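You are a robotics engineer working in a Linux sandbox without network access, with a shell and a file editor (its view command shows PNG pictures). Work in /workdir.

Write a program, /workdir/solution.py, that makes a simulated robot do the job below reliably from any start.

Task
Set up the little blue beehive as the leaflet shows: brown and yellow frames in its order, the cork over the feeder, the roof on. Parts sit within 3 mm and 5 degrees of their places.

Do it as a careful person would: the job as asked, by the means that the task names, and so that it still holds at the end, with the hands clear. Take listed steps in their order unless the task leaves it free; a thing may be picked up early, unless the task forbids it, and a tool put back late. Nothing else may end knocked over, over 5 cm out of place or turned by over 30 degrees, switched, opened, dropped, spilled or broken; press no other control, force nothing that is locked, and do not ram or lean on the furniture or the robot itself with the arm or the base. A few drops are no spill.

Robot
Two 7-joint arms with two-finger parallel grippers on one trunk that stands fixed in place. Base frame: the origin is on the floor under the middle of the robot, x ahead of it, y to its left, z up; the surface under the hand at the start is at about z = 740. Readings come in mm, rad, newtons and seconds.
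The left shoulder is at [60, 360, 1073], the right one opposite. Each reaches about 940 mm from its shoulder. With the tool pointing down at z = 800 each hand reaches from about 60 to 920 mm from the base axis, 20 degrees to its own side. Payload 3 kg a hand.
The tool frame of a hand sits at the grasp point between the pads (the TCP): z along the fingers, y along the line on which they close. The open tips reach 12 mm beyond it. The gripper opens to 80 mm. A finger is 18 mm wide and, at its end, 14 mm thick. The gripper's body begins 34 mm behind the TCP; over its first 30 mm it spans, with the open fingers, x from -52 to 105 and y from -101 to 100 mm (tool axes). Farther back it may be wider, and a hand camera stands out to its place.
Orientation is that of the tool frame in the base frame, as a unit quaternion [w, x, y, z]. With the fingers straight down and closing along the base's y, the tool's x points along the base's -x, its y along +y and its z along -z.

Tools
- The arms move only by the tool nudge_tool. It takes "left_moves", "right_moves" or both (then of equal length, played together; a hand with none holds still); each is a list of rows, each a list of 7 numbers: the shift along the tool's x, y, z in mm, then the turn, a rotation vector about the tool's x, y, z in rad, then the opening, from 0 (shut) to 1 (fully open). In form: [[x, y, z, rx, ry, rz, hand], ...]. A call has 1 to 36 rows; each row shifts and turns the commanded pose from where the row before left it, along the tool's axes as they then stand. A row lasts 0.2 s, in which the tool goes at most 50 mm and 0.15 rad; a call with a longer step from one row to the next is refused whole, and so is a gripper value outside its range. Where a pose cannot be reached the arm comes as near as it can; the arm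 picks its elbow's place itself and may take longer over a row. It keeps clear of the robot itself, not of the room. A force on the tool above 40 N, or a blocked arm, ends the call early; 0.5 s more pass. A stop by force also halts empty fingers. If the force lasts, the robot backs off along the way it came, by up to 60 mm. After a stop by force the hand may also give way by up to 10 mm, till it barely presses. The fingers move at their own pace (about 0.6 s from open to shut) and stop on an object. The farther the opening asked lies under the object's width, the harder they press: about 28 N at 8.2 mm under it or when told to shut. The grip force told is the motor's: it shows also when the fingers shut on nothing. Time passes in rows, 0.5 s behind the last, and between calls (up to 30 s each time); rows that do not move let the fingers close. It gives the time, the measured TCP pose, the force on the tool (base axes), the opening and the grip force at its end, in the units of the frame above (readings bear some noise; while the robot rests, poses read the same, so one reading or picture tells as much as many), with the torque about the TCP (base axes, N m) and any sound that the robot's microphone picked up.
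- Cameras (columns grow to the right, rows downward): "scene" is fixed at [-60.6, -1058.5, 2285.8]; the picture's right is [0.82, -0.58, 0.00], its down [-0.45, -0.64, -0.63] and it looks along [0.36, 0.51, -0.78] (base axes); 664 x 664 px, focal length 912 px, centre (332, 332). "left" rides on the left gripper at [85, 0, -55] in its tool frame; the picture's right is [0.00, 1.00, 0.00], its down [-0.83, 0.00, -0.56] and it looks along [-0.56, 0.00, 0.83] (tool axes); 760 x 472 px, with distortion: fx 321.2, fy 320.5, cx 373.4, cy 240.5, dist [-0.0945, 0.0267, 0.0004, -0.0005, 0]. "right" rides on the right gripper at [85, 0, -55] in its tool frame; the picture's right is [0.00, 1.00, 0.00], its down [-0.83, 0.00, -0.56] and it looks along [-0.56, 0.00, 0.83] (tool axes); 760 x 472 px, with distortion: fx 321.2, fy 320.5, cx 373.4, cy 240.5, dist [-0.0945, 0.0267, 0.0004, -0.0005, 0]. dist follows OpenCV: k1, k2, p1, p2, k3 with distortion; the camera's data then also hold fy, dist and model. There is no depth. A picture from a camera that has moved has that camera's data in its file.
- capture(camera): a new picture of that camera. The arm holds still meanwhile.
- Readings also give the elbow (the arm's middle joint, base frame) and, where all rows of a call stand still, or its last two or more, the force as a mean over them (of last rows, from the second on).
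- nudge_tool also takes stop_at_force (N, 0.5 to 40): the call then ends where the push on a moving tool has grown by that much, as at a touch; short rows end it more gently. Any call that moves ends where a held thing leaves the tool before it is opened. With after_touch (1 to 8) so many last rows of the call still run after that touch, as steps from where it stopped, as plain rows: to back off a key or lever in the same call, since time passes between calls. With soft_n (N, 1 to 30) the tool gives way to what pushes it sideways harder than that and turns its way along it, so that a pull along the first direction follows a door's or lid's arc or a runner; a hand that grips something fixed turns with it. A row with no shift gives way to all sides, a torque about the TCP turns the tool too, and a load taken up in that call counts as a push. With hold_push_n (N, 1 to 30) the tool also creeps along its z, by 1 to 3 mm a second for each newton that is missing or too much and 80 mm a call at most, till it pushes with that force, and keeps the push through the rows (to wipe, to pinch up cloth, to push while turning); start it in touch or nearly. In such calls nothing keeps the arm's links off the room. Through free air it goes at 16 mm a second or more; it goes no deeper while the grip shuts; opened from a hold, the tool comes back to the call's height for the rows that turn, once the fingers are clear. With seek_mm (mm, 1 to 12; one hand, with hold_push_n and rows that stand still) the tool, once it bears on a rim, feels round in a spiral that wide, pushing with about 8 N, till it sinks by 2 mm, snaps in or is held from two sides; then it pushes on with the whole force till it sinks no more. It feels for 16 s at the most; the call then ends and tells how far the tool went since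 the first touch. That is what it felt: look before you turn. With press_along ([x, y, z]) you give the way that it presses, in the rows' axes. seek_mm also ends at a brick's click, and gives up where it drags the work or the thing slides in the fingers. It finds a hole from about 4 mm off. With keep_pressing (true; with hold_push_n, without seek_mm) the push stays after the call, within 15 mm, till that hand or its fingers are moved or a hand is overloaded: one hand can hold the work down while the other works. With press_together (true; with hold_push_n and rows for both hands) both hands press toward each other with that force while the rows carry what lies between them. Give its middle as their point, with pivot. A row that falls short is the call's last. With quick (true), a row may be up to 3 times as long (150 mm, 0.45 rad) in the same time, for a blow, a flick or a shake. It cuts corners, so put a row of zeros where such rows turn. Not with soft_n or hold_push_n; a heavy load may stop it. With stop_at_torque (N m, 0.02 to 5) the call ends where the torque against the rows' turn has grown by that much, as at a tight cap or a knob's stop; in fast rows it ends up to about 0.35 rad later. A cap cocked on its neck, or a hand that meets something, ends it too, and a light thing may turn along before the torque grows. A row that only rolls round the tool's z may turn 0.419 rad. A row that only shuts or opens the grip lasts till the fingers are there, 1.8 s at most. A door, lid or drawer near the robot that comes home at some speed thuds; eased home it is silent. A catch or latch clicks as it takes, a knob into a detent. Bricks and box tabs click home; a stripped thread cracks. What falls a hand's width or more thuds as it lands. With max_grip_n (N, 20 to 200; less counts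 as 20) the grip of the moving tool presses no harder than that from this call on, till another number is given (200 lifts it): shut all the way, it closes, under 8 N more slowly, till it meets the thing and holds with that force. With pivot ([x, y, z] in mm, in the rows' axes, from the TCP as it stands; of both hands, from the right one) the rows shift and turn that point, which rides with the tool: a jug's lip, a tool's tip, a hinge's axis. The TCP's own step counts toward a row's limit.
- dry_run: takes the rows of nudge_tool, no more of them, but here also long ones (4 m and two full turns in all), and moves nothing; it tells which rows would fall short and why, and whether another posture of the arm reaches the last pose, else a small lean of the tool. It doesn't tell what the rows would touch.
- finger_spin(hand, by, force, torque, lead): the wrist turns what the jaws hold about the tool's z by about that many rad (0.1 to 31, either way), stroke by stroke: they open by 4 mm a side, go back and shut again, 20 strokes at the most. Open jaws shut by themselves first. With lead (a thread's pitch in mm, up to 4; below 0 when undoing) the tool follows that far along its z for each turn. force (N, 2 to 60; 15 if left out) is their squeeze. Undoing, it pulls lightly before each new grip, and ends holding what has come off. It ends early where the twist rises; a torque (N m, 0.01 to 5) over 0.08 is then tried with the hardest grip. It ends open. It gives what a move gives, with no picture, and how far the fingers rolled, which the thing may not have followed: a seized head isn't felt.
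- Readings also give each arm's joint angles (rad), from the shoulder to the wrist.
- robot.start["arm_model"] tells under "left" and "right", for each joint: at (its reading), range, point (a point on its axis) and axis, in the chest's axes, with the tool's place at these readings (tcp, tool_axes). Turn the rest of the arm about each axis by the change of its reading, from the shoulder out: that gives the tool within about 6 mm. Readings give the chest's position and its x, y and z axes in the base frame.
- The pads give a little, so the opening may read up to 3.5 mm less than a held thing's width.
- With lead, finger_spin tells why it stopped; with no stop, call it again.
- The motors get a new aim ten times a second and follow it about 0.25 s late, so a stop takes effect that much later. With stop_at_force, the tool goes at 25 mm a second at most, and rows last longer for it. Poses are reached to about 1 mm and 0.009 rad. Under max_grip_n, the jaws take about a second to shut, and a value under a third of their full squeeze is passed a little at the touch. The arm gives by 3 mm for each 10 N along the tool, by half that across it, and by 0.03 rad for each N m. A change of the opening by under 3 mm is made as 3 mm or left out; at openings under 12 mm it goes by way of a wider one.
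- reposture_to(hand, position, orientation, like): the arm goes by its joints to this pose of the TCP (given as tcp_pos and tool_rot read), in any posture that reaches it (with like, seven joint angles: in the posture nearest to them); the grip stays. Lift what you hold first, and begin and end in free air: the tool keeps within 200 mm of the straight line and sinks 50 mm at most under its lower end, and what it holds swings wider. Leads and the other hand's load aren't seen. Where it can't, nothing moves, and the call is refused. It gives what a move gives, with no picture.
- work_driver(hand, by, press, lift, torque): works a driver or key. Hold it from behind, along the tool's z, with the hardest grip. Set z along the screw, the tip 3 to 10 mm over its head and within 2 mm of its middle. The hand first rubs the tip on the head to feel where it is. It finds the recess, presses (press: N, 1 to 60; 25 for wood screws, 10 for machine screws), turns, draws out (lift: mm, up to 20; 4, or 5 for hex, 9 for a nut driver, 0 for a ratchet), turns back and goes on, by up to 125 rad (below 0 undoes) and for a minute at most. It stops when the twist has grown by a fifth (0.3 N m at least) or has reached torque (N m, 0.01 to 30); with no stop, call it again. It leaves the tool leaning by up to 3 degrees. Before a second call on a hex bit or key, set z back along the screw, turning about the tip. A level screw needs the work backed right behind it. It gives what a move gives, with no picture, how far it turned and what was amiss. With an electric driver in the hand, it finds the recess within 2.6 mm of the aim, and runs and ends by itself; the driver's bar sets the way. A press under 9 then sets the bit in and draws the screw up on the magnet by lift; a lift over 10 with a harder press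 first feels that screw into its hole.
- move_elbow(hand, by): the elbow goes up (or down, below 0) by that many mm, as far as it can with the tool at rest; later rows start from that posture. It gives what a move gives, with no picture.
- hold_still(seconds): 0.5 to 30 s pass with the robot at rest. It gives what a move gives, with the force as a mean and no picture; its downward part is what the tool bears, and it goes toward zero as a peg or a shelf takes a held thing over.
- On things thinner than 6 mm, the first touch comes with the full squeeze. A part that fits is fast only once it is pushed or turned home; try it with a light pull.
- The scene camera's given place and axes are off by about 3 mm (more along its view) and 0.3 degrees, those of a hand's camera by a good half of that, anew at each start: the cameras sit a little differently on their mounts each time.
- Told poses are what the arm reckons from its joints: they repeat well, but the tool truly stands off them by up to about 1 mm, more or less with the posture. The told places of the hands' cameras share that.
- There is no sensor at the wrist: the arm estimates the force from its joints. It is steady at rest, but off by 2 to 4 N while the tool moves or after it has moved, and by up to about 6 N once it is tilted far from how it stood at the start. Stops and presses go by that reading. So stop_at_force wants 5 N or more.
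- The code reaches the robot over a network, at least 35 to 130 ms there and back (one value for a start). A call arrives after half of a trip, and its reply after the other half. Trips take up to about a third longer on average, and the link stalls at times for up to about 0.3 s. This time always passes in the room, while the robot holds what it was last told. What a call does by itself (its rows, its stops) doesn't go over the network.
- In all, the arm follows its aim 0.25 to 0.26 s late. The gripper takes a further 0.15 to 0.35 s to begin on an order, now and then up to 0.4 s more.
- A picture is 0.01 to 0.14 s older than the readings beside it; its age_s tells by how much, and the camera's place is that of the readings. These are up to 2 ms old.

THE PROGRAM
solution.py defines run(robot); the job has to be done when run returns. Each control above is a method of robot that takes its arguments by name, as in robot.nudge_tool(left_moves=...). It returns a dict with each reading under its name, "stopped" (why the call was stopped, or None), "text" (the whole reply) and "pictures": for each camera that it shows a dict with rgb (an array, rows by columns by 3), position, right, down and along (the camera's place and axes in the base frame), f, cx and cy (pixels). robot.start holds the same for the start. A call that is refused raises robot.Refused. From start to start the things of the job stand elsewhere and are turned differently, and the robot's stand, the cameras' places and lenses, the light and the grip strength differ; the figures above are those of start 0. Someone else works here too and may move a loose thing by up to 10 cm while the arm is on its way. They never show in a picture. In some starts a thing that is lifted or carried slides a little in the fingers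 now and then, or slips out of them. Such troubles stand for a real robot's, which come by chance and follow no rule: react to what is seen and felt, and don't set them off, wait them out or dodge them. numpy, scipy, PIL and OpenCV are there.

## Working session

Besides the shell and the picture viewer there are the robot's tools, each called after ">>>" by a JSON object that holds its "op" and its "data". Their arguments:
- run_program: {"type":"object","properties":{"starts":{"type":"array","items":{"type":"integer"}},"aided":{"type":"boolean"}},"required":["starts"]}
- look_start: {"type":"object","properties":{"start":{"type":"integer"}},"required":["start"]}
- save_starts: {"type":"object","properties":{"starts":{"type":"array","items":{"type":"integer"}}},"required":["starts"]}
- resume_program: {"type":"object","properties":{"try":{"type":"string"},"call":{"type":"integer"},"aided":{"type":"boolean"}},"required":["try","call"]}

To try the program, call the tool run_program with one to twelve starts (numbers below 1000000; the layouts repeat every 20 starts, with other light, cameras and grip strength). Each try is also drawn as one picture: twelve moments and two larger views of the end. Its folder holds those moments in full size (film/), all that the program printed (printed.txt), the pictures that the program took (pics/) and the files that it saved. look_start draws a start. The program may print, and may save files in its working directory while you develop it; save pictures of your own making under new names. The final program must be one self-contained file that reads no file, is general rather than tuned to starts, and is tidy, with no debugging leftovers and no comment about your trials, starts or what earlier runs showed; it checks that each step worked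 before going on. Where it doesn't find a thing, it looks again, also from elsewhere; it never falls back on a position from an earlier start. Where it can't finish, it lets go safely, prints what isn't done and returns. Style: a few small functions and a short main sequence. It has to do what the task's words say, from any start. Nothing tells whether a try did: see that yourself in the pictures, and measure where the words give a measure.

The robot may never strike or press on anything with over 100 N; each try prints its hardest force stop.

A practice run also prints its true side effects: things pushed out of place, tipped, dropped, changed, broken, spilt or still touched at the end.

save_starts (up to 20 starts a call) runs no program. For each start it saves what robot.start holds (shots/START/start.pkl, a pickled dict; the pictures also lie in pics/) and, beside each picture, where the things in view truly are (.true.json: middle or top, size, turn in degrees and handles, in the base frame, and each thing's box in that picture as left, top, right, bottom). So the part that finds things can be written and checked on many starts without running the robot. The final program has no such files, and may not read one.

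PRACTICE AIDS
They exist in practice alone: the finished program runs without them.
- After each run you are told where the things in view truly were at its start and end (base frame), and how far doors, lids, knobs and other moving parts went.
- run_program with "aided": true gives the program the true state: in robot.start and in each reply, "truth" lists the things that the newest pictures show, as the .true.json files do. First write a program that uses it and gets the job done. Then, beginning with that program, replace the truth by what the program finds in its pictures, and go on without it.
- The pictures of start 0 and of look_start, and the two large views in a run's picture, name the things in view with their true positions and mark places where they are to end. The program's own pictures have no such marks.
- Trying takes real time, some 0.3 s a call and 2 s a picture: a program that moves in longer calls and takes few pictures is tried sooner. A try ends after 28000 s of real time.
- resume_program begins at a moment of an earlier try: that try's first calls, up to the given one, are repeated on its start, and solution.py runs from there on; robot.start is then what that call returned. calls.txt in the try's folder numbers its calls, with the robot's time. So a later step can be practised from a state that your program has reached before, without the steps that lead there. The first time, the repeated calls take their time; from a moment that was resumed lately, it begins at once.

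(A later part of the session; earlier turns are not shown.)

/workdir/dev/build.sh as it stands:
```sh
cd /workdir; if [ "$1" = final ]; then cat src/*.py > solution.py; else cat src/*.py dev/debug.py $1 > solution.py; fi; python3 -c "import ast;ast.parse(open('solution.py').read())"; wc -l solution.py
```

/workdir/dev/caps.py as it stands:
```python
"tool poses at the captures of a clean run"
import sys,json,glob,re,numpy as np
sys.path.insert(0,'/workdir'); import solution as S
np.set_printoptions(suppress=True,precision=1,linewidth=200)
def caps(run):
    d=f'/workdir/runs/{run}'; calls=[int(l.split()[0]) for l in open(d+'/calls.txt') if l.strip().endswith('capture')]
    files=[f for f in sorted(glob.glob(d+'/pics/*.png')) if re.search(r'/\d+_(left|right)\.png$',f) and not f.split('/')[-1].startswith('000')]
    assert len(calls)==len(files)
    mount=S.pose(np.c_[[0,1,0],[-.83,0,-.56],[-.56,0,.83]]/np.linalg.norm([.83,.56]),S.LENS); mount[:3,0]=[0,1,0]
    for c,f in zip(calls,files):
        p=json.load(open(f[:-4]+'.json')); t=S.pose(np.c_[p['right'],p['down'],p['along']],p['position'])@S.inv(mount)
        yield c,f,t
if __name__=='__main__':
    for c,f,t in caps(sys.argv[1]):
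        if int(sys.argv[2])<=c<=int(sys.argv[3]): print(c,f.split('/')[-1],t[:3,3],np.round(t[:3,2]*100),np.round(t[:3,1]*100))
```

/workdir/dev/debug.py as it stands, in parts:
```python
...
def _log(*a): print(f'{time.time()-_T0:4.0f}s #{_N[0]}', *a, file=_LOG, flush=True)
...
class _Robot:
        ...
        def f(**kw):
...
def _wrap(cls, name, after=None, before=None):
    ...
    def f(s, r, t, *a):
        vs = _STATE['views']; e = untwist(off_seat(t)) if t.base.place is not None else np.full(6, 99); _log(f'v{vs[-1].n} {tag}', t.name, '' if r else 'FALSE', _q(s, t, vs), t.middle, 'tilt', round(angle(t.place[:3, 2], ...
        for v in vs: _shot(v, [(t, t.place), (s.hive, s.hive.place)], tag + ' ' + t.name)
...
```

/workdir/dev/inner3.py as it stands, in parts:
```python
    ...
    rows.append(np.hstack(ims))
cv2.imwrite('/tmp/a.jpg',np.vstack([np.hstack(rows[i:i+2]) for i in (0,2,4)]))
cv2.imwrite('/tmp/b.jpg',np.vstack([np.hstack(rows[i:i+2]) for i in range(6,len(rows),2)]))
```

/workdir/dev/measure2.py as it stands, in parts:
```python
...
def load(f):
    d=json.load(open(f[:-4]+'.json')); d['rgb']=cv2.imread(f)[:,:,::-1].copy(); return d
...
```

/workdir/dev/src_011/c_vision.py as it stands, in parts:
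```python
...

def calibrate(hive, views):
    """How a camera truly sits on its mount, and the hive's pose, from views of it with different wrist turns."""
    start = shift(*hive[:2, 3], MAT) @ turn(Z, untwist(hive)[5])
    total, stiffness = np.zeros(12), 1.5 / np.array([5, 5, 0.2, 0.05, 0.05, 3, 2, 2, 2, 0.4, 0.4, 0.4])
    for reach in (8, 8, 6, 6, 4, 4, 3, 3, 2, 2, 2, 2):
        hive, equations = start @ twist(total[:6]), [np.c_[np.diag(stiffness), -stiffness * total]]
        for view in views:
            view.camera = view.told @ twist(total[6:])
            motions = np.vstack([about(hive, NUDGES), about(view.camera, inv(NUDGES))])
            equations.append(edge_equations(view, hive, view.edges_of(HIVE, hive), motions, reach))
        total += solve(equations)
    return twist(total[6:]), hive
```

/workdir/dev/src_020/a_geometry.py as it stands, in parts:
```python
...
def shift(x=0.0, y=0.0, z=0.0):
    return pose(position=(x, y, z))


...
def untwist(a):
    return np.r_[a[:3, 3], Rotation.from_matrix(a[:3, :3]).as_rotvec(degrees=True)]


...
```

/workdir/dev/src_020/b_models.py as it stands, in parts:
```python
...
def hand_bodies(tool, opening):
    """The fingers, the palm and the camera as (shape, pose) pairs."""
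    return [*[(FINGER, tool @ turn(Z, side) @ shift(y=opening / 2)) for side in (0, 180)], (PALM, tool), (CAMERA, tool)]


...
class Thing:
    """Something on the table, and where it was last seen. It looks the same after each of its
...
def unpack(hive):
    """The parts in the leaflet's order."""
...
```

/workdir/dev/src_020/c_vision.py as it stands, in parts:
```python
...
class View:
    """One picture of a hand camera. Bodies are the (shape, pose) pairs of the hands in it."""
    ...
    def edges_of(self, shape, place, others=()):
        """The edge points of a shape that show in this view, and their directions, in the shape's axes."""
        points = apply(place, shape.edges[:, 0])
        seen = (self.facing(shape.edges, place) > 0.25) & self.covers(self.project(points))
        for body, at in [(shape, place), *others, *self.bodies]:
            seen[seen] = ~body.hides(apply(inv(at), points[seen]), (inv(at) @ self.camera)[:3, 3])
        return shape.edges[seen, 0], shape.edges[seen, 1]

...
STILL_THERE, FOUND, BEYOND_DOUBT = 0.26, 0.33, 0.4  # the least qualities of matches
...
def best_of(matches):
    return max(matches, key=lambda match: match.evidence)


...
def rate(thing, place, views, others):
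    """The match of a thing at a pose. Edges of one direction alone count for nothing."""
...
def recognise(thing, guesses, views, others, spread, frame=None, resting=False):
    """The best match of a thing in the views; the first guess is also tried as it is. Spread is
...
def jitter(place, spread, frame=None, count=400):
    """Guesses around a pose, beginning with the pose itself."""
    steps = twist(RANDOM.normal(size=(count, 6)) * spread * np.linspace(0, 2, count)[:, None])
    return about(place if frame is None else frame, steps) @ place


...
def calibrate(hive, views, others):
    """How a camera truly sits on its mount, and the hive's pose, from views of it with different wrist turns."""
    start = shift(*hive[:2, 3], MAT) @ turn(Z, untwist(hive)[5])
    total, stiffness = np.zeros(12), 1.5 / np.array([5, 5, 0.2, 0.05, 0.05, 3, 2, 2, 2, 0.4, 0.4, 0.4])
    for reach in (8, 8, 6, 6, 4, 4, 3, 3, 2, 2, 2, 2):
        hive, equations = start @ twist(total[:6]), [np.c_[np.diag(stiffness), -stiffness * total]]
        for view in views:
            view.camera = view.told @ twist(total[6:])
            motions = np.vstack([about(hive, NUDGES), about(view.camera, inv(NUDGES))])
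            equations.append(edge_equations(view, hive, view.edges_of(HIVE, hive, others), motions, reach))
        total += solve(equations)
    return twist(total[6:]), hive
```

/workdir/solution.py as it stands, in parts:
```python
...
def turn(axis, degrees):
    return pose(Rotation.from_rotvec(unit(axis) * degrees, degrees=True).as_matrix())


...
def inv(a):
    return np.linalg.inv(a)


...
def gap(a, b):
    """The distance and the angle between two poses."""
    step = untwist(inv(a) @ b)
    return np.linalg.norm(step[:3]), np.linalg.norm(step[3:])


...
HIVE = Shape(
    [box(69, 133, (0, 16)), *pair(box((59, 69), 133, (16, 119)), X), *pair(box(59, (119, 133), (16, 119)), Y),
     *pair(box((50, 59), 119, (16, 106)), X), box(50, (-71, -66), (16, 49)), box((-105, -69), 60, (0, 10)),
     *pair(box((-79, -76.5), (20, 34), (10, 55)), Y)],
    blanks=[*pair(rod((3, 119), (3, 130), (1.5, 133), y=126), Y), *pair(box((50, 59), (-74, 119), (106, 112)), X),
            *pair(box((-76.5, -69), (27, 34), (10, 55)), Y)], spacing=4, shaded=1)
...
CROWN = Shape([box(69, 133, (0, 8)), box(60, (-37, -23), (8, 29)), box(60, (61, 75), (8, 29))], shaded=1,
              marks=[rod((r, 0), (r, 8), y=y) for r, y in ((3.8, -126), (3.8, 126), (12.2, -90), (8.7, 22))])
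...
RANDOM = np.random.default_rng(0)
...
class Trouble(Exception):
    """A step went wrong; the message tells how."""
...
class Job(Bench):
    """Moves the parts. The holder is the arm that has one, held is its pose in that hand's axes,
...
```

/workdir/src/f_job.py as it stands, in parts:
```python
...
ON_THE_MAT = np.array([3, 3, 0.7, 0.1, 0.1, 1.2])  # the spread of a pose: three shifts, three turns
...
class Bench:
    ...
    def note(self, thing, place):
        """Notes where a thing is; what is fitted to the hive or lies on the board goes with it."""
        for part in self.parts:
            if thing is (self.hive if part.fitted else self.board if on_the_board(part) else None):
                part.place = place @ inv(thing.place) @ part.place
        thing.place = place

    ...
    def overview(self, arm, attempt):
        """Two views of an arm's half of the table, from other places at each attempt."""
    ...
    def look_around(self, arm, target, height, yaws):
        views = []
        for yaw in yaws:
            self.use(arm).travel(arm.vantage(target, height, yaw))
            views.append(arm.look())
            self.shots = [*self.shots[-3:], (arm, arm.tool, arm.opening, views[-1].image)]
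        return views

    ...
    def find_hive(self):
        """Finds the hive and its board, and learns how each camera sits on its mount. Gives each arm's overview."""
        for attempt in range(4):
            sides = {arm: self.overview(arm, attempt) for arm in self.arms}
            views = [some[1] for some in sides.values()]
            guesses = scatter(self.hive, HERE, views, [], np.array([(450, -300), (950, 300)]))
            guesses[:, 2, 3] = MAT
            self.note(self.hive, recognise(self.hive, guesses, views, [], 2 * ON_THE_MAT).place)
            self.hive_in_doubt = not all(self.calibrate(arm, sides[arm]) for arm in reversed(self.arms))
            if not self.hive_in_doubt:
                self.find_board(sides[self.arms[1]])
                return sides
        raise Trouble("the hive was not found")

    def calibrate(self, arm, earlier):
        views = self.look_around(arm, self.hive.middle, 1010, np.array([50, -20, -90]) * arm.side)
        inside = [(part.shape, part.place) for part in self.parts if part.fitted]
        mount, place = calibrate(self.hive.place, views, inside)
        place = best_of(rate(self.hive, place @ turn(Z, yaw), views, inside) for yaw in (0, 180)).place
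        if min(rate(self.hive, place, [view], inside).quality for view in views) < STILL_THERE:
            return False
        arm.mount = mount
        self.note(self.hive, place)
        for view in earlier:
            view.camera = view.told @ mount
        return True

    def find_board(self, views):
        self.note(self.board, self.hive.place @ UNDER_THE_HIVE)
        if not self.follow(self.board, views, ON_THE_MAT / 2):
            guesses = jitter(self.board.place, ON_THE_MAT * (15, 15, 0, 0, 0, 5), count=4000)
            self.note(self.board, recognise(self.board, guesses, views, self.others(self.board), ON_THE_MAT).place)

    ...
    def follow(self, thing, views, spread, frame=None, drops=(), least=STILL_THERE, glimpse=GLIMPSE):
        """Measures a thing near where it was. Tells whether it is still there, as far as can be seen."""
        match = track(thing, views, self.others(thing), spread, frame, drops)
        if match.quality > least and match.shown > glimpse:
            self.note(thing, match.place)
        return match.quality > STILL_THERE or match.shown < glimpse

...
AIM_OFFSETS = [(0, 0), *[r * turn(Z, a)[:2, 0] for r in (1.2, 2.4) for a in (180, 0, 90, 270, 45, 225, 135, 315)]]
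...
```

>>> {"op": "run_program", "data": {"starts": [72,73,74,75,76,77,78,79,82,88,90,92]}}

```text
start 72: the program ran to its end; ended at 885 s after 416 calls; force stops 0; side effects: none; picture: runs/029_start72/film.png
truly, at the start (base frame, mm): yellow foundation frame middle [845.0, -325.0, 803.0], turned -90.0 degrees; brown comb frame middle [845.0, -205.0, 803.0], turned -90.0 degrees; yellow foundation frame middle [845.0, -365.0, 803.0], turned -90.0 degrees; brown comb frame middle [845.0, -245.0, 803.0], turned -90.0 degrees; brown comb frame middle [845.0, -285.0, 803.0], turned -90.0 degrees; yellow foundation frame middle [845.0, -405.0, 803.0], turned -90.0 degrees; hive feeder middle [577.0, -154.0, 783.0], turned 119.0 degrees; feeder lid middle [623.0, -289.0, 765.0], turned 92.0 degrees; entrance gate middle [548.0, -457.0, 745.0], turned -77.0 degrees; crown board middle [675.0, 385.0, 767.0], turned -74.0 degrees; queen cell plug middle [592.0, -393.0, 763.0], turned 107.0 degrees; cork bung middle [646.0, -405.0, 764.0], turned -18.0 degrees; hive roof middle [882.0, 330.0, 784.0], turned -90.0 degrees; hive body middle [737.0, 10.0, 818.0], turned -90.0 degrees; hive parts board middle [795.0, 10.0, 793.0], turned -90.0 degrees
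truly, at the end (base frame, mm): entrance gate middle [674.0, 11.0, 810.0], turned -89.0 degrees; hive roof middle [755.0, 10.0, 898.0], turned -90.0 degrees
Setback: the brown frame did not come up with the fingers.
The hive is set up.

start 73: the program ran to its end; ended at 1066 s after 468 calls; force stops 0; side effects: none; picture: runs/029_start73/film.png
truly, at the start (base frame, mm): yellow foundation frame middle [795.0, -225.0, 803.0], turned -90.0 degrees; brown comb frame middle [795.0, -105.0, 803.0], turned -90.0 degrees; yellow foundation frame middle [795.0, -265.0, 803.0], turned -90.0 degrees; brown comb frame middle [795.0, -145.0, 803.0], turned -90.0 degrees; brown comb frame middle [795.0, -185.0, 803.0], turned -90.0 degrees; yellow foundation frame middle [795.0, -305.0, 803.0], turned -90.0 degrees; hive feeder middle [525.0, -50.0, 783.0], turned -99.0 degrees; feeder lid middle [645.0, -170.0, 765.0], turned -90.0 degrees; entrance gate middle [629.0, -348.0, 757.0], turned -71.0 degrees; crown board middle [578.0, 426.0, 767.0], turned -115.0 degrees; queen cell plug middle [554.0, -322.0, 763.0], turned -6.0 degrees; cork bung middle [540.0, -249.0, 752.0], turned 161.0 degrees; hive roof middle [832.0, 430.0, 784.0], turned -90.0 degrees; hive body middle [687.0, 110.0, 818.0], turned -90.0 degrees
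truly, at the end (base frame, mm): entrance gate middle [623.0, 111.0, 810.0], turned -90.0 degrees; hive roof middle [705.0, 112.0, 898.0], turned -90.0 degrees
Setback: the feeder did not come up with the fingers.
Setback: the feeder lid is not where it was.
The hive is set up.

start 74: the program ran to its end; ended at 881 s after 405 calls; force stops 0; side effects: none; picture: runs/029_start74/film.png
truly, at the start (base frame, mm): yellow foundation frame middle [795.0, -275.0, 803.0], turned -90.0 degrees; brown comb frame middle [795.0, -155.0, 803.0], turned -90.0 degrees; yellow foundation frame middle [795.0, -315.0, 803.0], turned -90.0 degrees; brown comb frame middle [795.0, -195.0, 803.0], turned -90.0 degrees; brown comb frame middle [795.0, -235.0, 803.0], turned -90.0 degrees; yellow foundation frame middle [795.0, -355.0, 803.0], turned -90.0 degrees; hive feeder middle [534.0, -34.0, 784.0], turned -50.0 degrees; feeder lid middle [539.0, -184.0, 755.0], turned -12.0 degrees; entrance gate middle [630.0, -427.0, 757.0], turned 67.0 degrees; crown board middle [575.0, 322.0, 767.0], turned -173.0 degrees; queen cell plug middle [645.0, -251.0, 775.0], turned 44.0 degrees; cork bung middle [573.0, -300.0, 764.0], turned 7.0 degrees; hive roof middle [832.0, 380.0, 784.0], turned -90.0 degrees; hive body middle [687.0, 60.0, 818.0], turned -90.0 degrees; hive parts board middle [745.0, 60.0, 793.0], turned -90.0 degrees
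truly, at the end (base frame, mm): entrance gate middle [623.0, 61.0, 810.0], turned -90.0 degrees; hive roof middle [705.0, 60.0, 898.0], turned -90.0 degrees
Setback: the feeder lid is not where it was.
The hive is set up.

start 75: the program ran to its end; ended at 936 s after 432 calls; force stops 0; side effects: none; picture: runs/029_start75/film.png
truly, at the start (base frame, mm): yellow foundation frame middle [795.0, -225.0, 803.0], turned -90.0 degrees; brown comb frame middle [795.0, -105.0, 803.0], turned -90.0 degrees; yellow foundation frame middle [795.0, -265.0, 803.0], turned -90.0 degrees; brown comb frame middle [795.0, -145.0, 803.0], turned -90.0 degrees; brown comb frame middle [795.0, -185.0, 803.0], turned -90.0 degrees; yellow foundation frame middle [795.0, -305.0, 803.0], turned -90.0 degrees; hive feeder middle [596.0, -59.0, 789.0], turned -90.0 degrees; feeder lid middle [537.0, -170.0, 759.0], turned -144.0 degrees; entrance gate middle [681.0, -137.0, 757.0], turned -158.0 degrees; crown board middle [581.0, 483.0, 767.0], turned -138.0 degrees; queen cell plug middle [621.0, -313.0, 775.0], turned -148.0 degrees; cork bung middle [537.0, -280.0, 752.0], turned -170.0 degrees; hive roof middle [832.0, 430.0, 784.0], turned -90.0 degrees; hive body middle [687.0, 110.0, 818.0], turned -90.0 degrees; hive parts board middle [745.0, 110.0, 793.0], turned -90.0 degrees
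truly, at the end (base frame, mm): entrance gate middle [623.0, 110.0, 810.0], turned -90.0 degrees; hive roof middle [705.0, 110.0, 898.0], turned -90.0 degrees
The hive is set up.

start 76: the program ran to its end; ended at 948 s after 425 calls; force stops 0; side effects: none; picture: runs/029_start76/film.png
truly, at the start (base frame, mm): yellow foundation frame middle [745.0, -325.0, 803.0], turned -90.0 degrees; brown comb frame middle [745.0, -205.0, 803.0], turned -90.0 degrees; yellow foundation frame middle [745.0, -365.0, 803.0], turned -90.0 degrees; brown comb frame middle [745.0, -245.0, 803.0], turned -90.0 degrees; brown comb frame middle [745.0, -285.0, 803.0], turned -90.0 degrees; yellow foundation frame middle [745.0, -405.0, 803.0], turned -90.0 degrees; hive feeder middle [479.0, -225.0, 782.0], turned -23.0 degrees; feeder lid middle [609.0, -229.0, 765.0], turned -131.0 degrees; entrance gate middle [517.0, -436.0, 750.0], turned -43.0 degrees; crown board middle [529.0, 391.0, 767.0], turned 54.0 degrees; queen cell plug middle [499.0, -373.0, 763.0], turned 113.0 degrees; cork bung middle [575.0, -437.0, 764.0], turned 154.0 degrees; hive roof middle [782.0, 330.0, 784.0], turned -90.0 degrees; hive body middle [637.0, 10.0, 818.0], turned -90.0 degrees; hive parts board middle [695.0, 10.0, 793.0], turned -90.0 degrees
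truly, at the end (base frame, mm): entrance gate middle [573.0, 10.0, 810.0], turned -90.0 degrees; hive roof middle [655.0, 11.0, 898.0], turned -90.0 degrees
Setback: the queen cell plug is not where it was.
The hive is set up.

start 77: the program ran to its end; ended at 2006 s after 970 calls; force stops 0; side effects: none; picture: runs/029_start77/film.png
truly, at the start (base frame, mm): yellow foundation frame middle [795.0, -325.0, 803.0], turned -90.0 degrees; brown comb frame middle [795.0, -205.0, 803.0], turned -90.0 degrees; yellow foundation frame middle [795.0, -365.0, 803.0], turned -90.0 degrees; brown comb frame middle [795.0, -245.0, 803.0], turned -90.0 degrees; brown comb frame middle [795.0, -285.0, 803.0], turned -90.0 degrees; yellow foundation frame middle [795.0, -405.0, 803.0], turned -90.0 degrees; hive feeder middle [534.0, -166.0, 777.0], turned 5.0 degrees; feeder lid middle [670.0, -239.0, 765.0], turned 101.0 degrees; entrance gate middle [521.0, -459.0, 745.0], turned -74.0 degrees; crown board middle [553.0, 311.0, 766.0], turned 59.0 degrees; queen cell plug middle [550.0, -299.0, 763.0], turned 90.0 degrees; cork bung middle [519.0, -357.0, 752.0], turned -80.0 degrees; hive roof middle [825.0, 373.0, 784.0], turned -97.0 degrees; hive body middle [687.0, 10.0, 818.0], turned -90.0 degrees; hive parts board middle [745.0, 10.0, 793.0], turned -90.0 degrees
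truly, at the end (base frame, mm): yellow foundation frame middle [706.0, 49.0, 823.0], turned -90.0 degrees; entrance gate middle [623.0, 11.0, 810.0], turned -90.0 degrees; crown board middle [705.0, 10.0, 887.0], turned -90.0 degrees; queen cell plug middle [524.0, 258.0, 763.0], turned 85.0 degrees; cork bung middle [706.0, -80.0, 884.0], turned -63.0 degrees; hive roof middle [825.0, 373.0, 784.0], turned -97.0 degrees
truly, parts that move: yellow gift box front wall turns from 90 (shut) to 0 (open) degrees: -0 at the start, -0 to -0 on the way, -0 at the end; yellow gift box left front ear turns from 90 (shut) to 0 (open) degrees: -0 at the start, -0 to -0 on the way, -0 at the end
Setback: the queen cell plug is not where it was.
Setback: the hive was not found.
Setback: the hive was not found.
Setback: the hive was not found.
Setback: the hive was not found.
Setback: the queen cell plug does not go in.
Setback: the queen cell plug does not go in.
Setback: the queen cell plug does not go in.
Setback: the queen cell plug does not go in.
Stopped: the queen cell plug could not be put in its place. Not done: queen cell plug, roof.

start 78: the program ran to its end; ended at 1027 s after 458 calls; force stops 0; side effects: none; picture: runs/029_start78/film.png
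truly, at the start (base frame, mm): yellow foundation frame middle [795.0, -425.0, 803.0], turned -90.0 degrees; brown comb frame middle [795.0, -305.0, 803.0], turned -90.0 degrees; yellow foundation frame middle [795.0, -465.0, 803.0], turned -90.0 degrees; brown comb frame middle [795.0, -345.0, 803.0], turned -90.0 degrees; brown comb frame middle [795.0, -385.0, 803.0], turned -90.0 degrees; yellow foundation frame middle [795.0, -505.0, 803.0], turned -90.0 degrees; hive feeder middle [624.0, -286.0, 789.0], turned 92.0 degrees; feeder lid middle [645.0, -370.0, 765.0], turned -90.0 degrees; entrance gate middle [553.0, -319.0, 750.0], turned -173.0 degrees; crown board middle [556.0, 215.0, 766.0], turned 115.0 degrees; queen cell plug middle [520.0, -415.0, 763.0], turned -132.0 degrees; cork bung middle [557.0, -516.0, 754.0], turned 15.0 degrees; hive roof middle [832.0, 230.0, 784.0], turned -90.0 degrees; hive body middle [687.0, -90.0, 818.0], turned -90.0 degrees; hive parts board middle [745.0, -90.0, 793.0], turned -90.0 degrees
truly, at the end (base frame, mm): entrance gate middle [624.0, -90.0, 810.0], turned -90.0 degrees; hive roof middle [706.0, -89.0, 898.0], turned -90.0 degrees
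Setback: the crown board did not come up with the fingers.
The hive is set up.

start 79: the program ran to its end; ended at 1201 s after 495 calls; force stops 0; side effects: none; picture: runs/029_start79/film.png
truly, at the start (base frame, mm): yellow foundation frame middle [745.0, -325.0, 803.0], turned -90.0 degrees; brown comb frame middle [745.0, -205.0, 803.0], turned -90.0 degrees; yellow foundation frame middle [745.0, -365.0, 803.0], turned -90.0 degrees; brown comb frame middle [745.0, -245.0, 803.0], turned -90.0 degrees; brown comb frame middle [745.0, -285.0, 803.0], turned -90.0 degrees; yellow foundation frame middle [745.0, -405.0, 803.0], turned -90.0 degrees; hive feeder middle [559.0, -186.0, 789.0], turned 0.0 degrees; feeder lid middle [595.0, -270.0, 765.0], turned -90.0 degrees; entrance gate middle [479.0, -233.0, 749.0], turned 90.0 degrees; crown board middle [527.0, 378.0, 767.0], turned -19.0 degrees; queen cell plug middle [523.0, -357.0, 775.0], turned 129.0 degrees; cork bung middle [595.0, -438.0, 764.0], turned 16.0 degrees; hive roof middle [782.0, 330.0, 784.0], turned -90.0 degrees; hive body middle [637.0, 10.0, 818.0], turned -90.0 degrees
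truly, at the end (base frame, mm): entrance gate middle [573.0, 10.0, 810.0], turned -90.0 degrees; hive roof middle [655.0, 10.0, 898.0], turned -90.0 degrees
truly, parts that move: yellow gift box front wall turns from 90 (shut) to 0 (open) degrees: -0 at the start, -0 to -0 on the way, -0 at the end
Setback: the yellow frame did not come up with the fingers.
Setback: the right arm stopped short (stopped in row 5 (right hand): the held thing left the tool; the commanded pose is now the measured one).
The hive is set up.

start 82: the program ran to its end; ended at 865 s after 425 calls; force stops 0; side effects: none; picture: runs/029_start82/film.png
truly, at the start (base frame, mm): yellow foundation frame middle [845.0, -325.0, 803.0], turned -90.0 degrees; brown comb frame middle [845.0, -205.0, 803.0], turned -90.0 degrees; yellow foundation frame middle [845.0, -365.0, 803.0], turned -90.0 degrees; brown comb frame middle [845.0, -245.0, 803.0], turned -90.0 degrees; brown comb frame middle [845.0, -285.0, 803.0], turned -90.0 degrees; yellow foundation frame middle [845.0, -405.0, 803.0], turned -90.0 degrees; hive feeder middle [639.0, -220.0, 789.0], turned -180.0 degrees; feeder lid middle [567.0, -122.0, 753.0], turned 106.0 degrees; entrance gate middle [552.0, -227.0, 745.0], turned -133.0 degrees; crown board middle [633.0, 316.0, 767.0], turned -120.0 degrees; queen cell plug middle [583.0, -428.0, 763.0], turned -76.0 degrees; cork bung middle [680.0, -423.0, 764.0], turned -16.0 degrees; hive roof middle [882.0, 330.0, 784.0], turned -90.0 degrees; hive body middle [737.0, 10.0, 818.0], turned -90.0 degrees; hive parts board middle [795.0, 10.0, 793.0], turned -90.0 degrees
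truly, at the end (base frame, mm): entrance gate middle [674.0, 12.0, 810.0], turned -90.0 degrees; hive roof middle [755.0, 10.0, 898.0], turned -90.0 degrees
truly, parts that move: yellow gift box front wall turns from 90 (shut) to 0 (open) degrees: -0 at the start, -0 to -0 on the way, -0 at the end
Setback: the queen cell plug is not where it was.
The hive is set up.

start 88: the program ran to its end; ended at 925 s after 432 calls; force stops 0; side effects: none; picture: runs/029_start88/film.png
truly, at the start (base frame, mm): yellow foundation frame middle [845.0, -325.0, 803.0], turned -90.0 degrees; brown comb frame middle [845.0, -205.0, 803.0], turned -90.0 degrees; yellow foundation frame middle [845.0, -365.0, 803.0], turned -90.0 degrees; brown comb frame middle [845.0, -245.0, 803.0], turned -90.0 degrees; brown comb frame middle [845.0, -285.0, 803.0], turned -90.0 degrees; yellow foundation frame middle [845.0, -405.0, 803.0], turned -90.0 degrees; hive feeder middle [579.0, -199.0, 777.0], turned 165.0 degrees; feeder lid middle [699.0, -281.0, 765.0], turned 76.0 degrees; entrance gate middle [644.0, -433.0, 757.0], turned 27.0 degrees; crown board middle [643.0, 309.0, 767.0], turned 119.0 degrees; queen cell plug middle [691.0, -376.0, 775.0], turned -170.0 degrees; cork bung middle [576.0, -351.0, 752.0], turned -168.0 degrees; hive roof middle [882.0, 330.0, 784.0], turned -90.0 degrees; hive body middle [737.0, 10.0, 818.0], turned -90.0 degrees
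truly, at the end (base frame, mm): entrance gate middle [672.0, 11.0, 810.0], turned -91.0 degrees; hive roof middle [754.0, 12.0, 898.0], turned -91.0 degrees
truly, parts that move: yellow gift box front wall turns from 90 (shut) to 0 (open) degrees: -0 at the start, -0 to -0 on the way, -0 at the end
Setback: the feeder lid is not where it was.
The hive is set up.

start 90: the program ran to its end; ended at 884 s after 425 calls; force stops 0; side effects: none; picture: runs/029_start90/film.png
truly, at the start (base frame, mm): yellow foundation frame middle [845.0, -375.0, 803.0], turned -90.0 degrees; brown comb frame middle [845.0, -255.0, 803.0], turned -90.0 degrees; yellow foundation frame middle [845.0, -415.0, 803.0], turned -90.0 degrees; brown comb frame middle [845.0, -295.0, 803.0], turned -90.0 degrees; brown comb frame middle [845.0, -335.0, 803.0], turned -90.0 degrees; yellow foundation frame middle [845.0, -455.0, 803.0], turned -90.0 degrees; hive feeder middle [696.0, -240.0, 789.0], turned -90.0 degrees; feeder lid middle [623.0, -319.0, 765.0], turned 116.0 degrees; entrance gate middle [613.0, -181.0, 753.0], turned 66.0 degrees; crown board middle [592.0, 235.0, 765.0], turned -170.0 degrees; queen cell plug middle [595.0, -418.0, 763.0], turned 22.0 degrees; cork bung middle [632.0, -487.0, 764.0], turned -79.0 degrees; hive roof middle [868.0, 333.0, 784.0], turned 97.0 degrees; hive body middle [737.0, -40.0, 818.0], turned -90.0 degrees; hive parts board middle [795.0, -40.0, 793.0], turned -90.0 degrees; yellow gift box right front ear middle [544.0, -148.0, 631.0], turned to -0.0 degrees (shut 90.0, open 0.0)
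truly, at the end (base frame, mm): entrance gate middle [674.0, -39.0, 810.0], turned -91.0 degrees; hive roof middle [757.0, -38.0, 898.0], turned 90.0 degrees
truly, parts that move: yellow gift box right front ear turns from 90 (shut) to 0 (open) degrees: -0 at the start, -0 to -0 on the way, -0 at the end
The hive is set up.

start 92: the program ran to its end; ended at 889 s after 417 calls; force stops 0; side effects: none; picture: runs/029_start92/film.png
truly, at the start (base frame, mm): yellow foundation frame middle [845.0, -325.0, 803.0], turned -90.0 degrees; brown comb frame middle [845.0, -205.0, 803.0], turned -90.0 degrees; yellow foundation frame middle [845.0, -365.0, 803.0], turned -90.0 degrees; brown comb frame middle [845.0, -245.0, 803.0], turned -90.0 degrees; brown comb frame middle [845.0, -285.0, 803.0], turned -90.0 degrees; yellow foundation frame middle [845.0, -405.0, 803.0], turned -90.0 degrees; hive feeder middle [577.0, -154.0, 783.0], turned 119.0 degrees; feeder lid middle [623.0, -289.0, 765.0], turned 92.0 degrees; entrance gate middle [548.0, -457.0, 745.0], turned -77.0 degrees; crown board middle [675.0, 385.0, 767.0], turned -74.0 degrees; queen cell plug middle [592.0, -393.0, 763.0], turned 107.0 degrees; cork bung middle [646.0, -405.0, 764.0], turned -18.0 degrees; hive roof middle [882.0, 330.0, 784.0], turned -90.0 degrees; hive body middle [737.0, 10.0, 818.0], turned -90.0 degrees
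truly, at the end (base frame, mm): entrance gate middle [674.0, 13.0, 810.0], turned -90.0 degrees; hive roof middle [755.0, 13.0, 898.0], turned -90.0 degrees
Setback: the right arm stopped short (stopped in row 6 (right hand): the held thing left the tool; the commanded pose is now the measured one).
The hive is set up.
```

```bash
cd /workdir; python3 - <<'EOF'
import sys,numpy as np,cv2
sys.path.insert(0,'/workdir/dev'); from caps import *
C=list(caps('029_start77'))
print(' | '.join(f"{c}{f.split('_')[-1][0]} {T[0,3]:.0f},{T[1,3]:.0f},{T[2,3]:.0f}" for c,f,T in C if 335<c<470))
EOF
```

```text
337l 526,345,950 | 342l 519,284,950 | 347l 643,-1,1010 | 350l 675,56,1010 | 353l 564,338,812 | 357l 706,-19,937 | 359l 705,-19,915 | 361l 706,-19,898 | 363l 704,17,1001 | 368l 700,10,1000 | 370r 483,-320,951 | 372r 484,-392,949 | 374r 518,-357,797 | 376r 705,-79,929 | 385r 705,-78,906 | 387r 704,-79,893 | 390r 700,-77,996 | 392r 703,-81,995 | 394r 516,-273,950 | 396r 524,-333,950 | 398r 549,-297,820 | 401r 508,-288,950 | 403r 540,-341,949 | 406r 494,-221,950 | 408r 539,-276,950 | 410l 571,400,1090 | 412l 570,130,1090 | 414r 570,-399,1089 | 417r 569,-130,1090 | 419r 756,-216,1010 | 422r 751,-269,1010 | 424r 797,-293,1009 | 426l 480,401,1090 | 428l 480,130,1091 | 430r 480,-399,1089 | 433r 480,-130,1091 | 435r 830,-248,1008 | 438r 829,-299,1010 | 440r 854,-326,1009 | 442l 650,400,1090 | 444l 649,130,1091 | 446r 651,-400,1089 | 451r 650,-129,1090 | 453r 769,-246,1010 | 456r 760,-297,1009 | 458r 807,-323,1009 | 460l 571,399,1090 | 462l 570,132,1090 | 464r 570,-400,1091 | 467r 571,-130,1090 | 469r 716,-229,1010
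```

```bash
cd /workdir && sed -i "s#for f in sorted(glob.glob(d+'/pics/\*.png')) if#for f in sorted(glob.glob(d+'/pics/*.png'),key=lambda f:int(f.split('/')[-1].split('_')[0])) if#" dev/caps.py dev/inner2.py dev/measure2.py && python3 - <<'EOF'
import sys,numpy as np,cv2
sys.path.insert(0,'/workdir/dev'); from caps import *
C=list(caps('029_start77'))
print(' | '.join(f"{c}{f.split('_')[-1][0]} {T[0,3]:.0f},{T[1,3]:.0f},{T[2,3]:.0f}" for c,f,T in C if 345<c<425))
print(' | '.join(f"{c}{f.split('_')[-1][0]} {T[0,3]:.0f},{T[1,3]:.0f},{T[2,3]:.0f}" for c,f,T in C if 735<c<800))
print(''.join(l.split()[3][0] for l in open('runs/029_start77/calls.txt') if l[0].isdigit())[344:425])
EOF
```

```text
347r 705,-79,929 | 350r 705,-78,906 | 353r 704,-79,893 | 357r 700,-77,996 | 359r 703,-81,995 | 361r 516,-273,950 | 363r 524,-333,950 | 368r 549,-297,820 | 370r 508,-288,950 | 372r 540,-341,949 | 374r 494,-221,950 | 376r 539,-276,950 | 385l 571,400,1090 | 387l 570,130,1090 | 390r 570,-399,1089 | 392r 569,-130,1090 | 394r 756,-216,1010 | 396r 751,-269,1010 | 398r 797,-293,1009 | 401l 480,401,1090 | 403l 480,130,1091 | 406r 480,-399,1089 | 408r 480,-130,1091 | 410r 830,-248,1008 | 412r 829,-299,1010 | 414r 854,-326,1009 | 417l 650,400,1090 | 419l 649,130,1091 | 422r 651,-400,1089 | 424r 650,-129,1090
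736l 704,35,899 | 738l 704,35,906 | 740l 705,36,1005 | 743l 520,261,896 | 749r 413,-225,949 | 751r 432,-293,950 | 753r 492,-202,949 | 755r 509,-270,949 | 758l 516,302,951 | 760l 480,256,951 | 765l 521,261,823 | 770l 705,34,935 | 773l 704,34,908 | 776l 705,34,898 | 778l 705,34,908 | 781l 704,33,898 | 783l 704,33,908 | 786l 705,35,898 | 788l 705,36,904 | 791l 703,34,898 | 793l 703,34,908 | 796l 706,35,898 | 798l 705,35,904
nncnncnncnnncncncncddnncncncncncnnnnnnnncncnncncncncncnncncnncncncncncnncncnncncn
```

```bash
cd /workdir && python3 - <<'EOF'
import sys,numpy as np,cv2
sys.path.insert(0,'/workdir/dev'); from caps import *
C={c:(f,T) for c,f,T in caps('029_start77')}
print(' | '.join(f"{c}{f.split('_')[-1][0]} {T[0,3]:.0f},{T[1,3]:.0f},{T[2,3]:.0f}" for c,(f,T) in C.items() if 570<c<700 and T[2,3]<1050))
out=[]
for c in (363,368,376,392,387,394,765,776):
    im=cv2.imread(C[c][0]); im=cv2.resize((255*(im/255)**.8).astype(np.uint8),None,fx=.6,fy=.6,interpolation=cv2.INTER_AREA); cv2.putText(im,str(c),(5,22),0,.7,(0,255,255),2); out.append(im)
cv2.imwrite('/tmp/a.jpg',np.vstack([np.hstack(out[:4]),np.hstack(out[4:])]))
EOF
```

```text
572r 490,-49,1010 | 574r 505,-101,1010 | 576r 562,-104,1010 | 588r 759,-264,1010 | 590r 750,-316,1010 | 592r 795,-341,1009 | 604r 833,-229,1008 | 606r 833,-280,1010 | 608r 859,-306,1009 | 620r 662,116,1009 | 622r 681,69,1011 | 624r 718,63,1009 | 636r 786,95,981 | 638r 804,47,979 | 640r 839,31,987 | 652r 642,28,1010 | 654r 657,-25,1009 | 656r 712,-29,1010 | 659l 644,-7,1011 | 661l 657,46,1011 | 663l 709,51,1011 | 666r 414,-225,949 | 668r 432,-293,950 | 670r 491,-202,950 | 672r 510,-270,949 | 680r 533,-231,794 | 685r 520,-10,1023 | 695l 705,35,935 | 698l 705,35,910
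```

View /tmp/a.jpg

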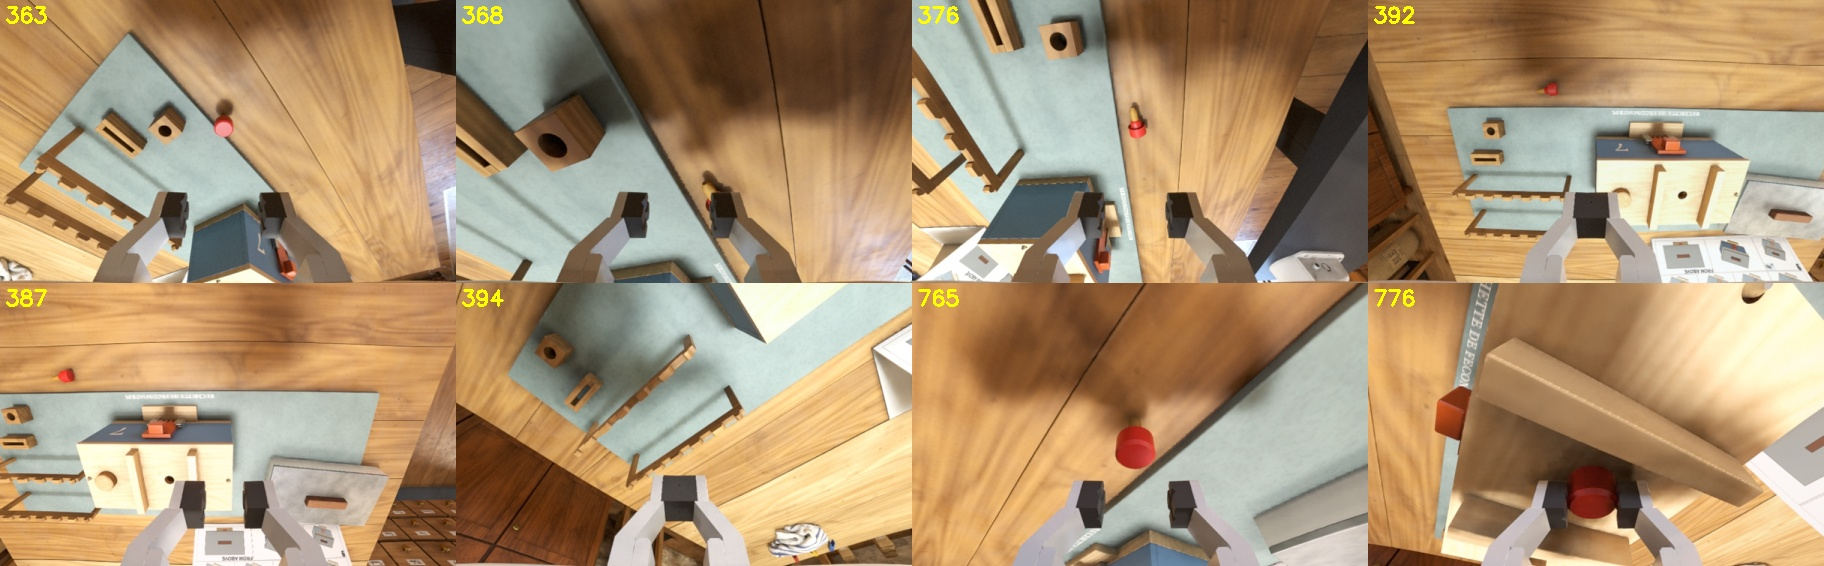

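```bash
cd /workdir && export OMP_NUM_THREADS=1
cp -r src dev/src_029; python3 - <<'EOF'
import sys,json,numpy as np,cv2
sys.path.insert(0,'/workdir/dev'); from caps import *
L=list(caps('029_start77')); C={c:(f,T) for c,f,T in L}
def view(f,T):
    d=json.load(open(f[:-4]+'.json')); d['rgb']=cv2.imread(f)[:,:,::-1].copy(); return S.View(d,S.HERE,S.hand_bodies(T,30)[:3])
H=S.shift(705,10,752); hive=S.Thing('h',S.HIVE,S.ANY); hive.place=H; parts=S.unpack(hive)
for q in parts: q.place=q.base.place@q.seat
for name,cs,ins in (('first',[x[0] for x in L[7:10]],[]),('again',(659,661,663),[(q.shape,q.place) for q in parts[:11]])):
  for dy in (0,2,-2):
    m,p=S.calibrate(S.shift(0,dy)@H,[view(*C[c]) for c in cs],ins); print(name,dy,S.untwist(m).round(2).tolist(),p[:3,3])
EOF
grep -n "hive_in_doubt\|def calibrate\|range(8):" src/*.py
```

```text
first 0 [0.17, 0.39, 2.87, 0.01, -0.11, -0.04] [704.9  10.5 752. ]
first 2 [0.17, 0.39, 2.87, 0.01, -0.11, -0.05] [704.9  10.5 752. ]
first -2 [0.18, 0.39, 2.87, 0.01, -0.11, -0.04] [704.9  10.5 752. ]
again 0 [-0.51, 0.7, 1.74, -0.23, 0.07, 0.1] [705.6  11.9 752. ]
again 2 [-0.53, 0.7, 1.75, -0.23, 0.07, 0.1] [705.6  11.9 752. ]
again -2 [-0.46, 0.7, 1.72, -0.23, 0.06, 0.1] [705.6  11.9 752. ]
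src/c_vision.py:333:def calibrate(hive, views, others):
src/f_job.py:34:        self.hive_in_doubt = False
src/f_job.py:105:            self.hive_in_doubt = not all(self.calibrate(arm, sides[arm]) for arm in reversed(self.arms))
src/f_job.py:106:            if not self.hive_in_doubt:
src/f_job.py:111:    def calibrate(self, arm, earlier):
src/f_job.py:161:            self.hive_in_doubt = True
src/f_job.py:286:            for _ in range(8):
src/f_job.py:331:        self.hive_in_doubt = True  # a drag can take the board along
src/f_job.py:359:                if self.hive_in_doubt:
```

```bash
cd /workdir && export OMP_NUM_THREADS=1 && python3 - <<'EOF'
def sub(p,*pairs):
    s=open(p).read()
    for old,new in pairs:
        assert s.count(old)==1,old; s=s.replace(old,new)
    open(p,'w').write(s)
sub('src/c_vision.py',("def calibrate(hive, views, others):","def calibrate(hive, views):"),("view.edges_of(HIVE, hive, others), motions","view.edges_of(HIVE, hive), motions"))
sub('src/f_job.py',
("""            self.note(self.hive, recognise(self.hive, guesses, views, [], 2 * ON_THE_MAT).place)
            self.hive_in_doubt = not all(self.calibrate(arm, sides[arm]) for arm in reversed(self.arms))
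            if not self.hive_in_doubt:
""","""            self.hive.place = recognise(self.hive, guesses, views, [], 2 * ON_THE_MAT).place
            if all(self.calibrate(arm, sides[arm]) for arm in reversed(self.arms)):
"""),
("""        inside = [(part.shape, part.place) for part in self.parts if part.fitted]
        mount, place = calibrate(self.hive.place, views, inside)
        place = best_of(rate(self.hive, place @ turn(Z, yaw), views, inside) for yaw in (0, 180)).place
        if min(rate(self.hive, place, [view], inside).quality for view in views) < STILL_THERE:
            return False
        arm.mount = mount
        self.note(self.hive, place)
""","""        mount, place = calibrate(self.hive.place, views)
        place = best_of(rate(self.hive, place @ turn(Z, yaw), views, []) for yaw in (0, 180)).place
        if min(rate(self.hive, place, [view], []).quality for view in views) < STILL_THERE:
            return False
        arm.mount, self.hive.place = mount, place
"""),
("""    def find_board(self, views):
""","""    def regain_hive(self):
        \"\"\"Finds the hive and its board again after they may have moved. A covered hive is sought by its crown board.\"\"\"
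        top = next((part for part in self.parts if part.fitted and part.shape is CROWN), self.hive)
        last, under = top.place, inv(top.place) @ self.hive.place
        for attempt in range(4):
            left, right = (self.overview(arm, attempt) for arm in self.arms)
            guesses = jitter(last, ON_THE_MAT * (18, 18, 0, 0, 0, 10), count=30000)
            self.note(self.hive, recognise(top, guesses, [left[1], right[1]], [], ON_THE_MAT).place @ under)
            if self.follow(self.hive, self.look_around(self.arms[1], self.hive.middle, 1010, (45, -45)), ON_THE_MAT):
                self.hive_in_doubt = False
                return self.find_board(right)
            self.note(self.hive, last @ under)
        raise Trouble("the hive was not found again")

    def find_board(self, views):
"""),
("""                if self.hive_in_doubt:
                    self.find_hive()""","""                if self.hive_in_doubt:
                    self.regain_hive()"""),
("""            for _ in range(8):
                offset =""","""            while offsets:
                offset ="""))
EOF
sh dev/build.sh final; awk 'length>120' solution.py | wc -l
cat > dev/tregain.py <<'EOF'
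"offline: seek the hive from wrong last places in overview pictures"
import sys,json,numpy as np,cv2,time
sys.path.insert(0,'/workdir/dev'); from caps import *
def view(f,T):
    d=json.load(open(f[:-4]+'.json')); d['rgb']=cv2.imread(f)[:,:,::-1].copy(); return S.View(d,S.HERE,S.hand_bodies(T,30)[:3])
rng=np.random.default_rng(1)
def test(name,thing,true,views):
    res=[]
    for r in (0,5,30,60,100,100,100):
        a=rng.uniform(0,6.3); last=S.shift(r*np.cos(a),r*np.sin(a))@true@S.turn(S.Z,rng.uniform(-25,25)*(r>5)); t=time.process_time()
        m=S.recognise(thing,S.jitter(last,S.ON_THE_MAT*(18,18,0,0,0,10),count=30000),views,[],S.ON_THE_MAT)
        res.append('%.0f/%.1f(%.2f)'%(*S.gap(m.place,true),m.quality))
    print(name,' '.join(res),'%.1fs'%(time.process_time()-t),flush=True)
L=list(caps('029_start77')); C={c:(f,T) for c,f,T in L}; H=S.shift(705,10,752)
crown=S.Thing('c',S.CROWN,S.WOOD); hive=S.Thing('h',S.HIVE,S.ANY)
for cs in ((387,392),(403,408),(419,424)): test('crown',crown,H@S.shift(z=119),[view(*C[c]) for c in cs])
for run,x,y in (('029_start77',705,10),('029_start72',755,10),('029_start75',705,110),('029_start78',705,-90)):
    L=list(caps(run)); test('open',hive,S.shift(x,y,752),[view(*L[k][1:]) for k in (1,3)])
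EOF
timeout 550 python3 dev/tregain.py
```

```text
1353 solution.py
0
crown 3/0.3(0.35) 1/0.7(0.35) 2/0.8(0.33) 5/0.7(0.45) 5/0.4(0.44) 4/0.8(0.38) 5/0.4(0.45) 4.7s
crown 1/0.4(0.42) 1/0.1(0.41) 2/0.7(0.42) 2/0.9(0.43) 2/0.3(0.39) 2/0.5(0.41) 2/0.4(0.40) 5.1s
crown 5/0.3(0.41) 5/0.6(0.41) 5/0.3(0.41) 5/0.7(0.41) 5/0.4(0.41) 5/0.4(0.41) 5/0.4(0.41) 5.1s
open 5/0.7(0.41) 4/0.3(0.42) 4/0.5(0.40) 4/0.8(0.42) 4/0.5(0.42) 4/0.4(0.42) 4/0.8(0.41) 5.5s
open 3/0.7(0.42) 3/0.8(0.41) 3/0.7(0.42) 2/0.6(0.41) 2/0.3(0.41) 3/0.8(0.41) 3/0.7(0.42) 5.4s
open 3/0.4(0.61) 3/0.5(0.61) 3/0.6(0.61) 3/0.5(0.61) 3/0.6(0.61) 3/0.3(0.60) 3/0.4(0.61) 4.6s
open 6/0.6(0.52) 5/0.6(0.52) 5/0.3(0.51) 5/0.2(0.51) 5/0.5(0.52) 5/0.5(0.51) 5/0.5(0.51) 4.8s
```

```bash
cd /workdir && cp solution.py dev/solution_clean_3.py && cat > dev/doubt.py <<'EOF'

_install0 = Job.install
def _install1(s, p):
    if s.parts.index(p) in (5, 9, 10, 11, 12):
        s.hive_in_doubt = True; s.note(s.hive, shift(*RANDOM.normal(size=2) * 40) @ s.hive.place @ turn(Z, RANDOM.normal() * 8))
    return _install0(s, p)
Job.install = _install1
_wrap(Job, 'regain_hive', lambda s, r: _log('REGAINED', s.hive.place[:3, 3], untwist(s.hive.place)[3:], s.board.place[:3, 3]))
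EOF
sh dev/build.sh dev/doubt.py
```

```text
1455 solution.py
```

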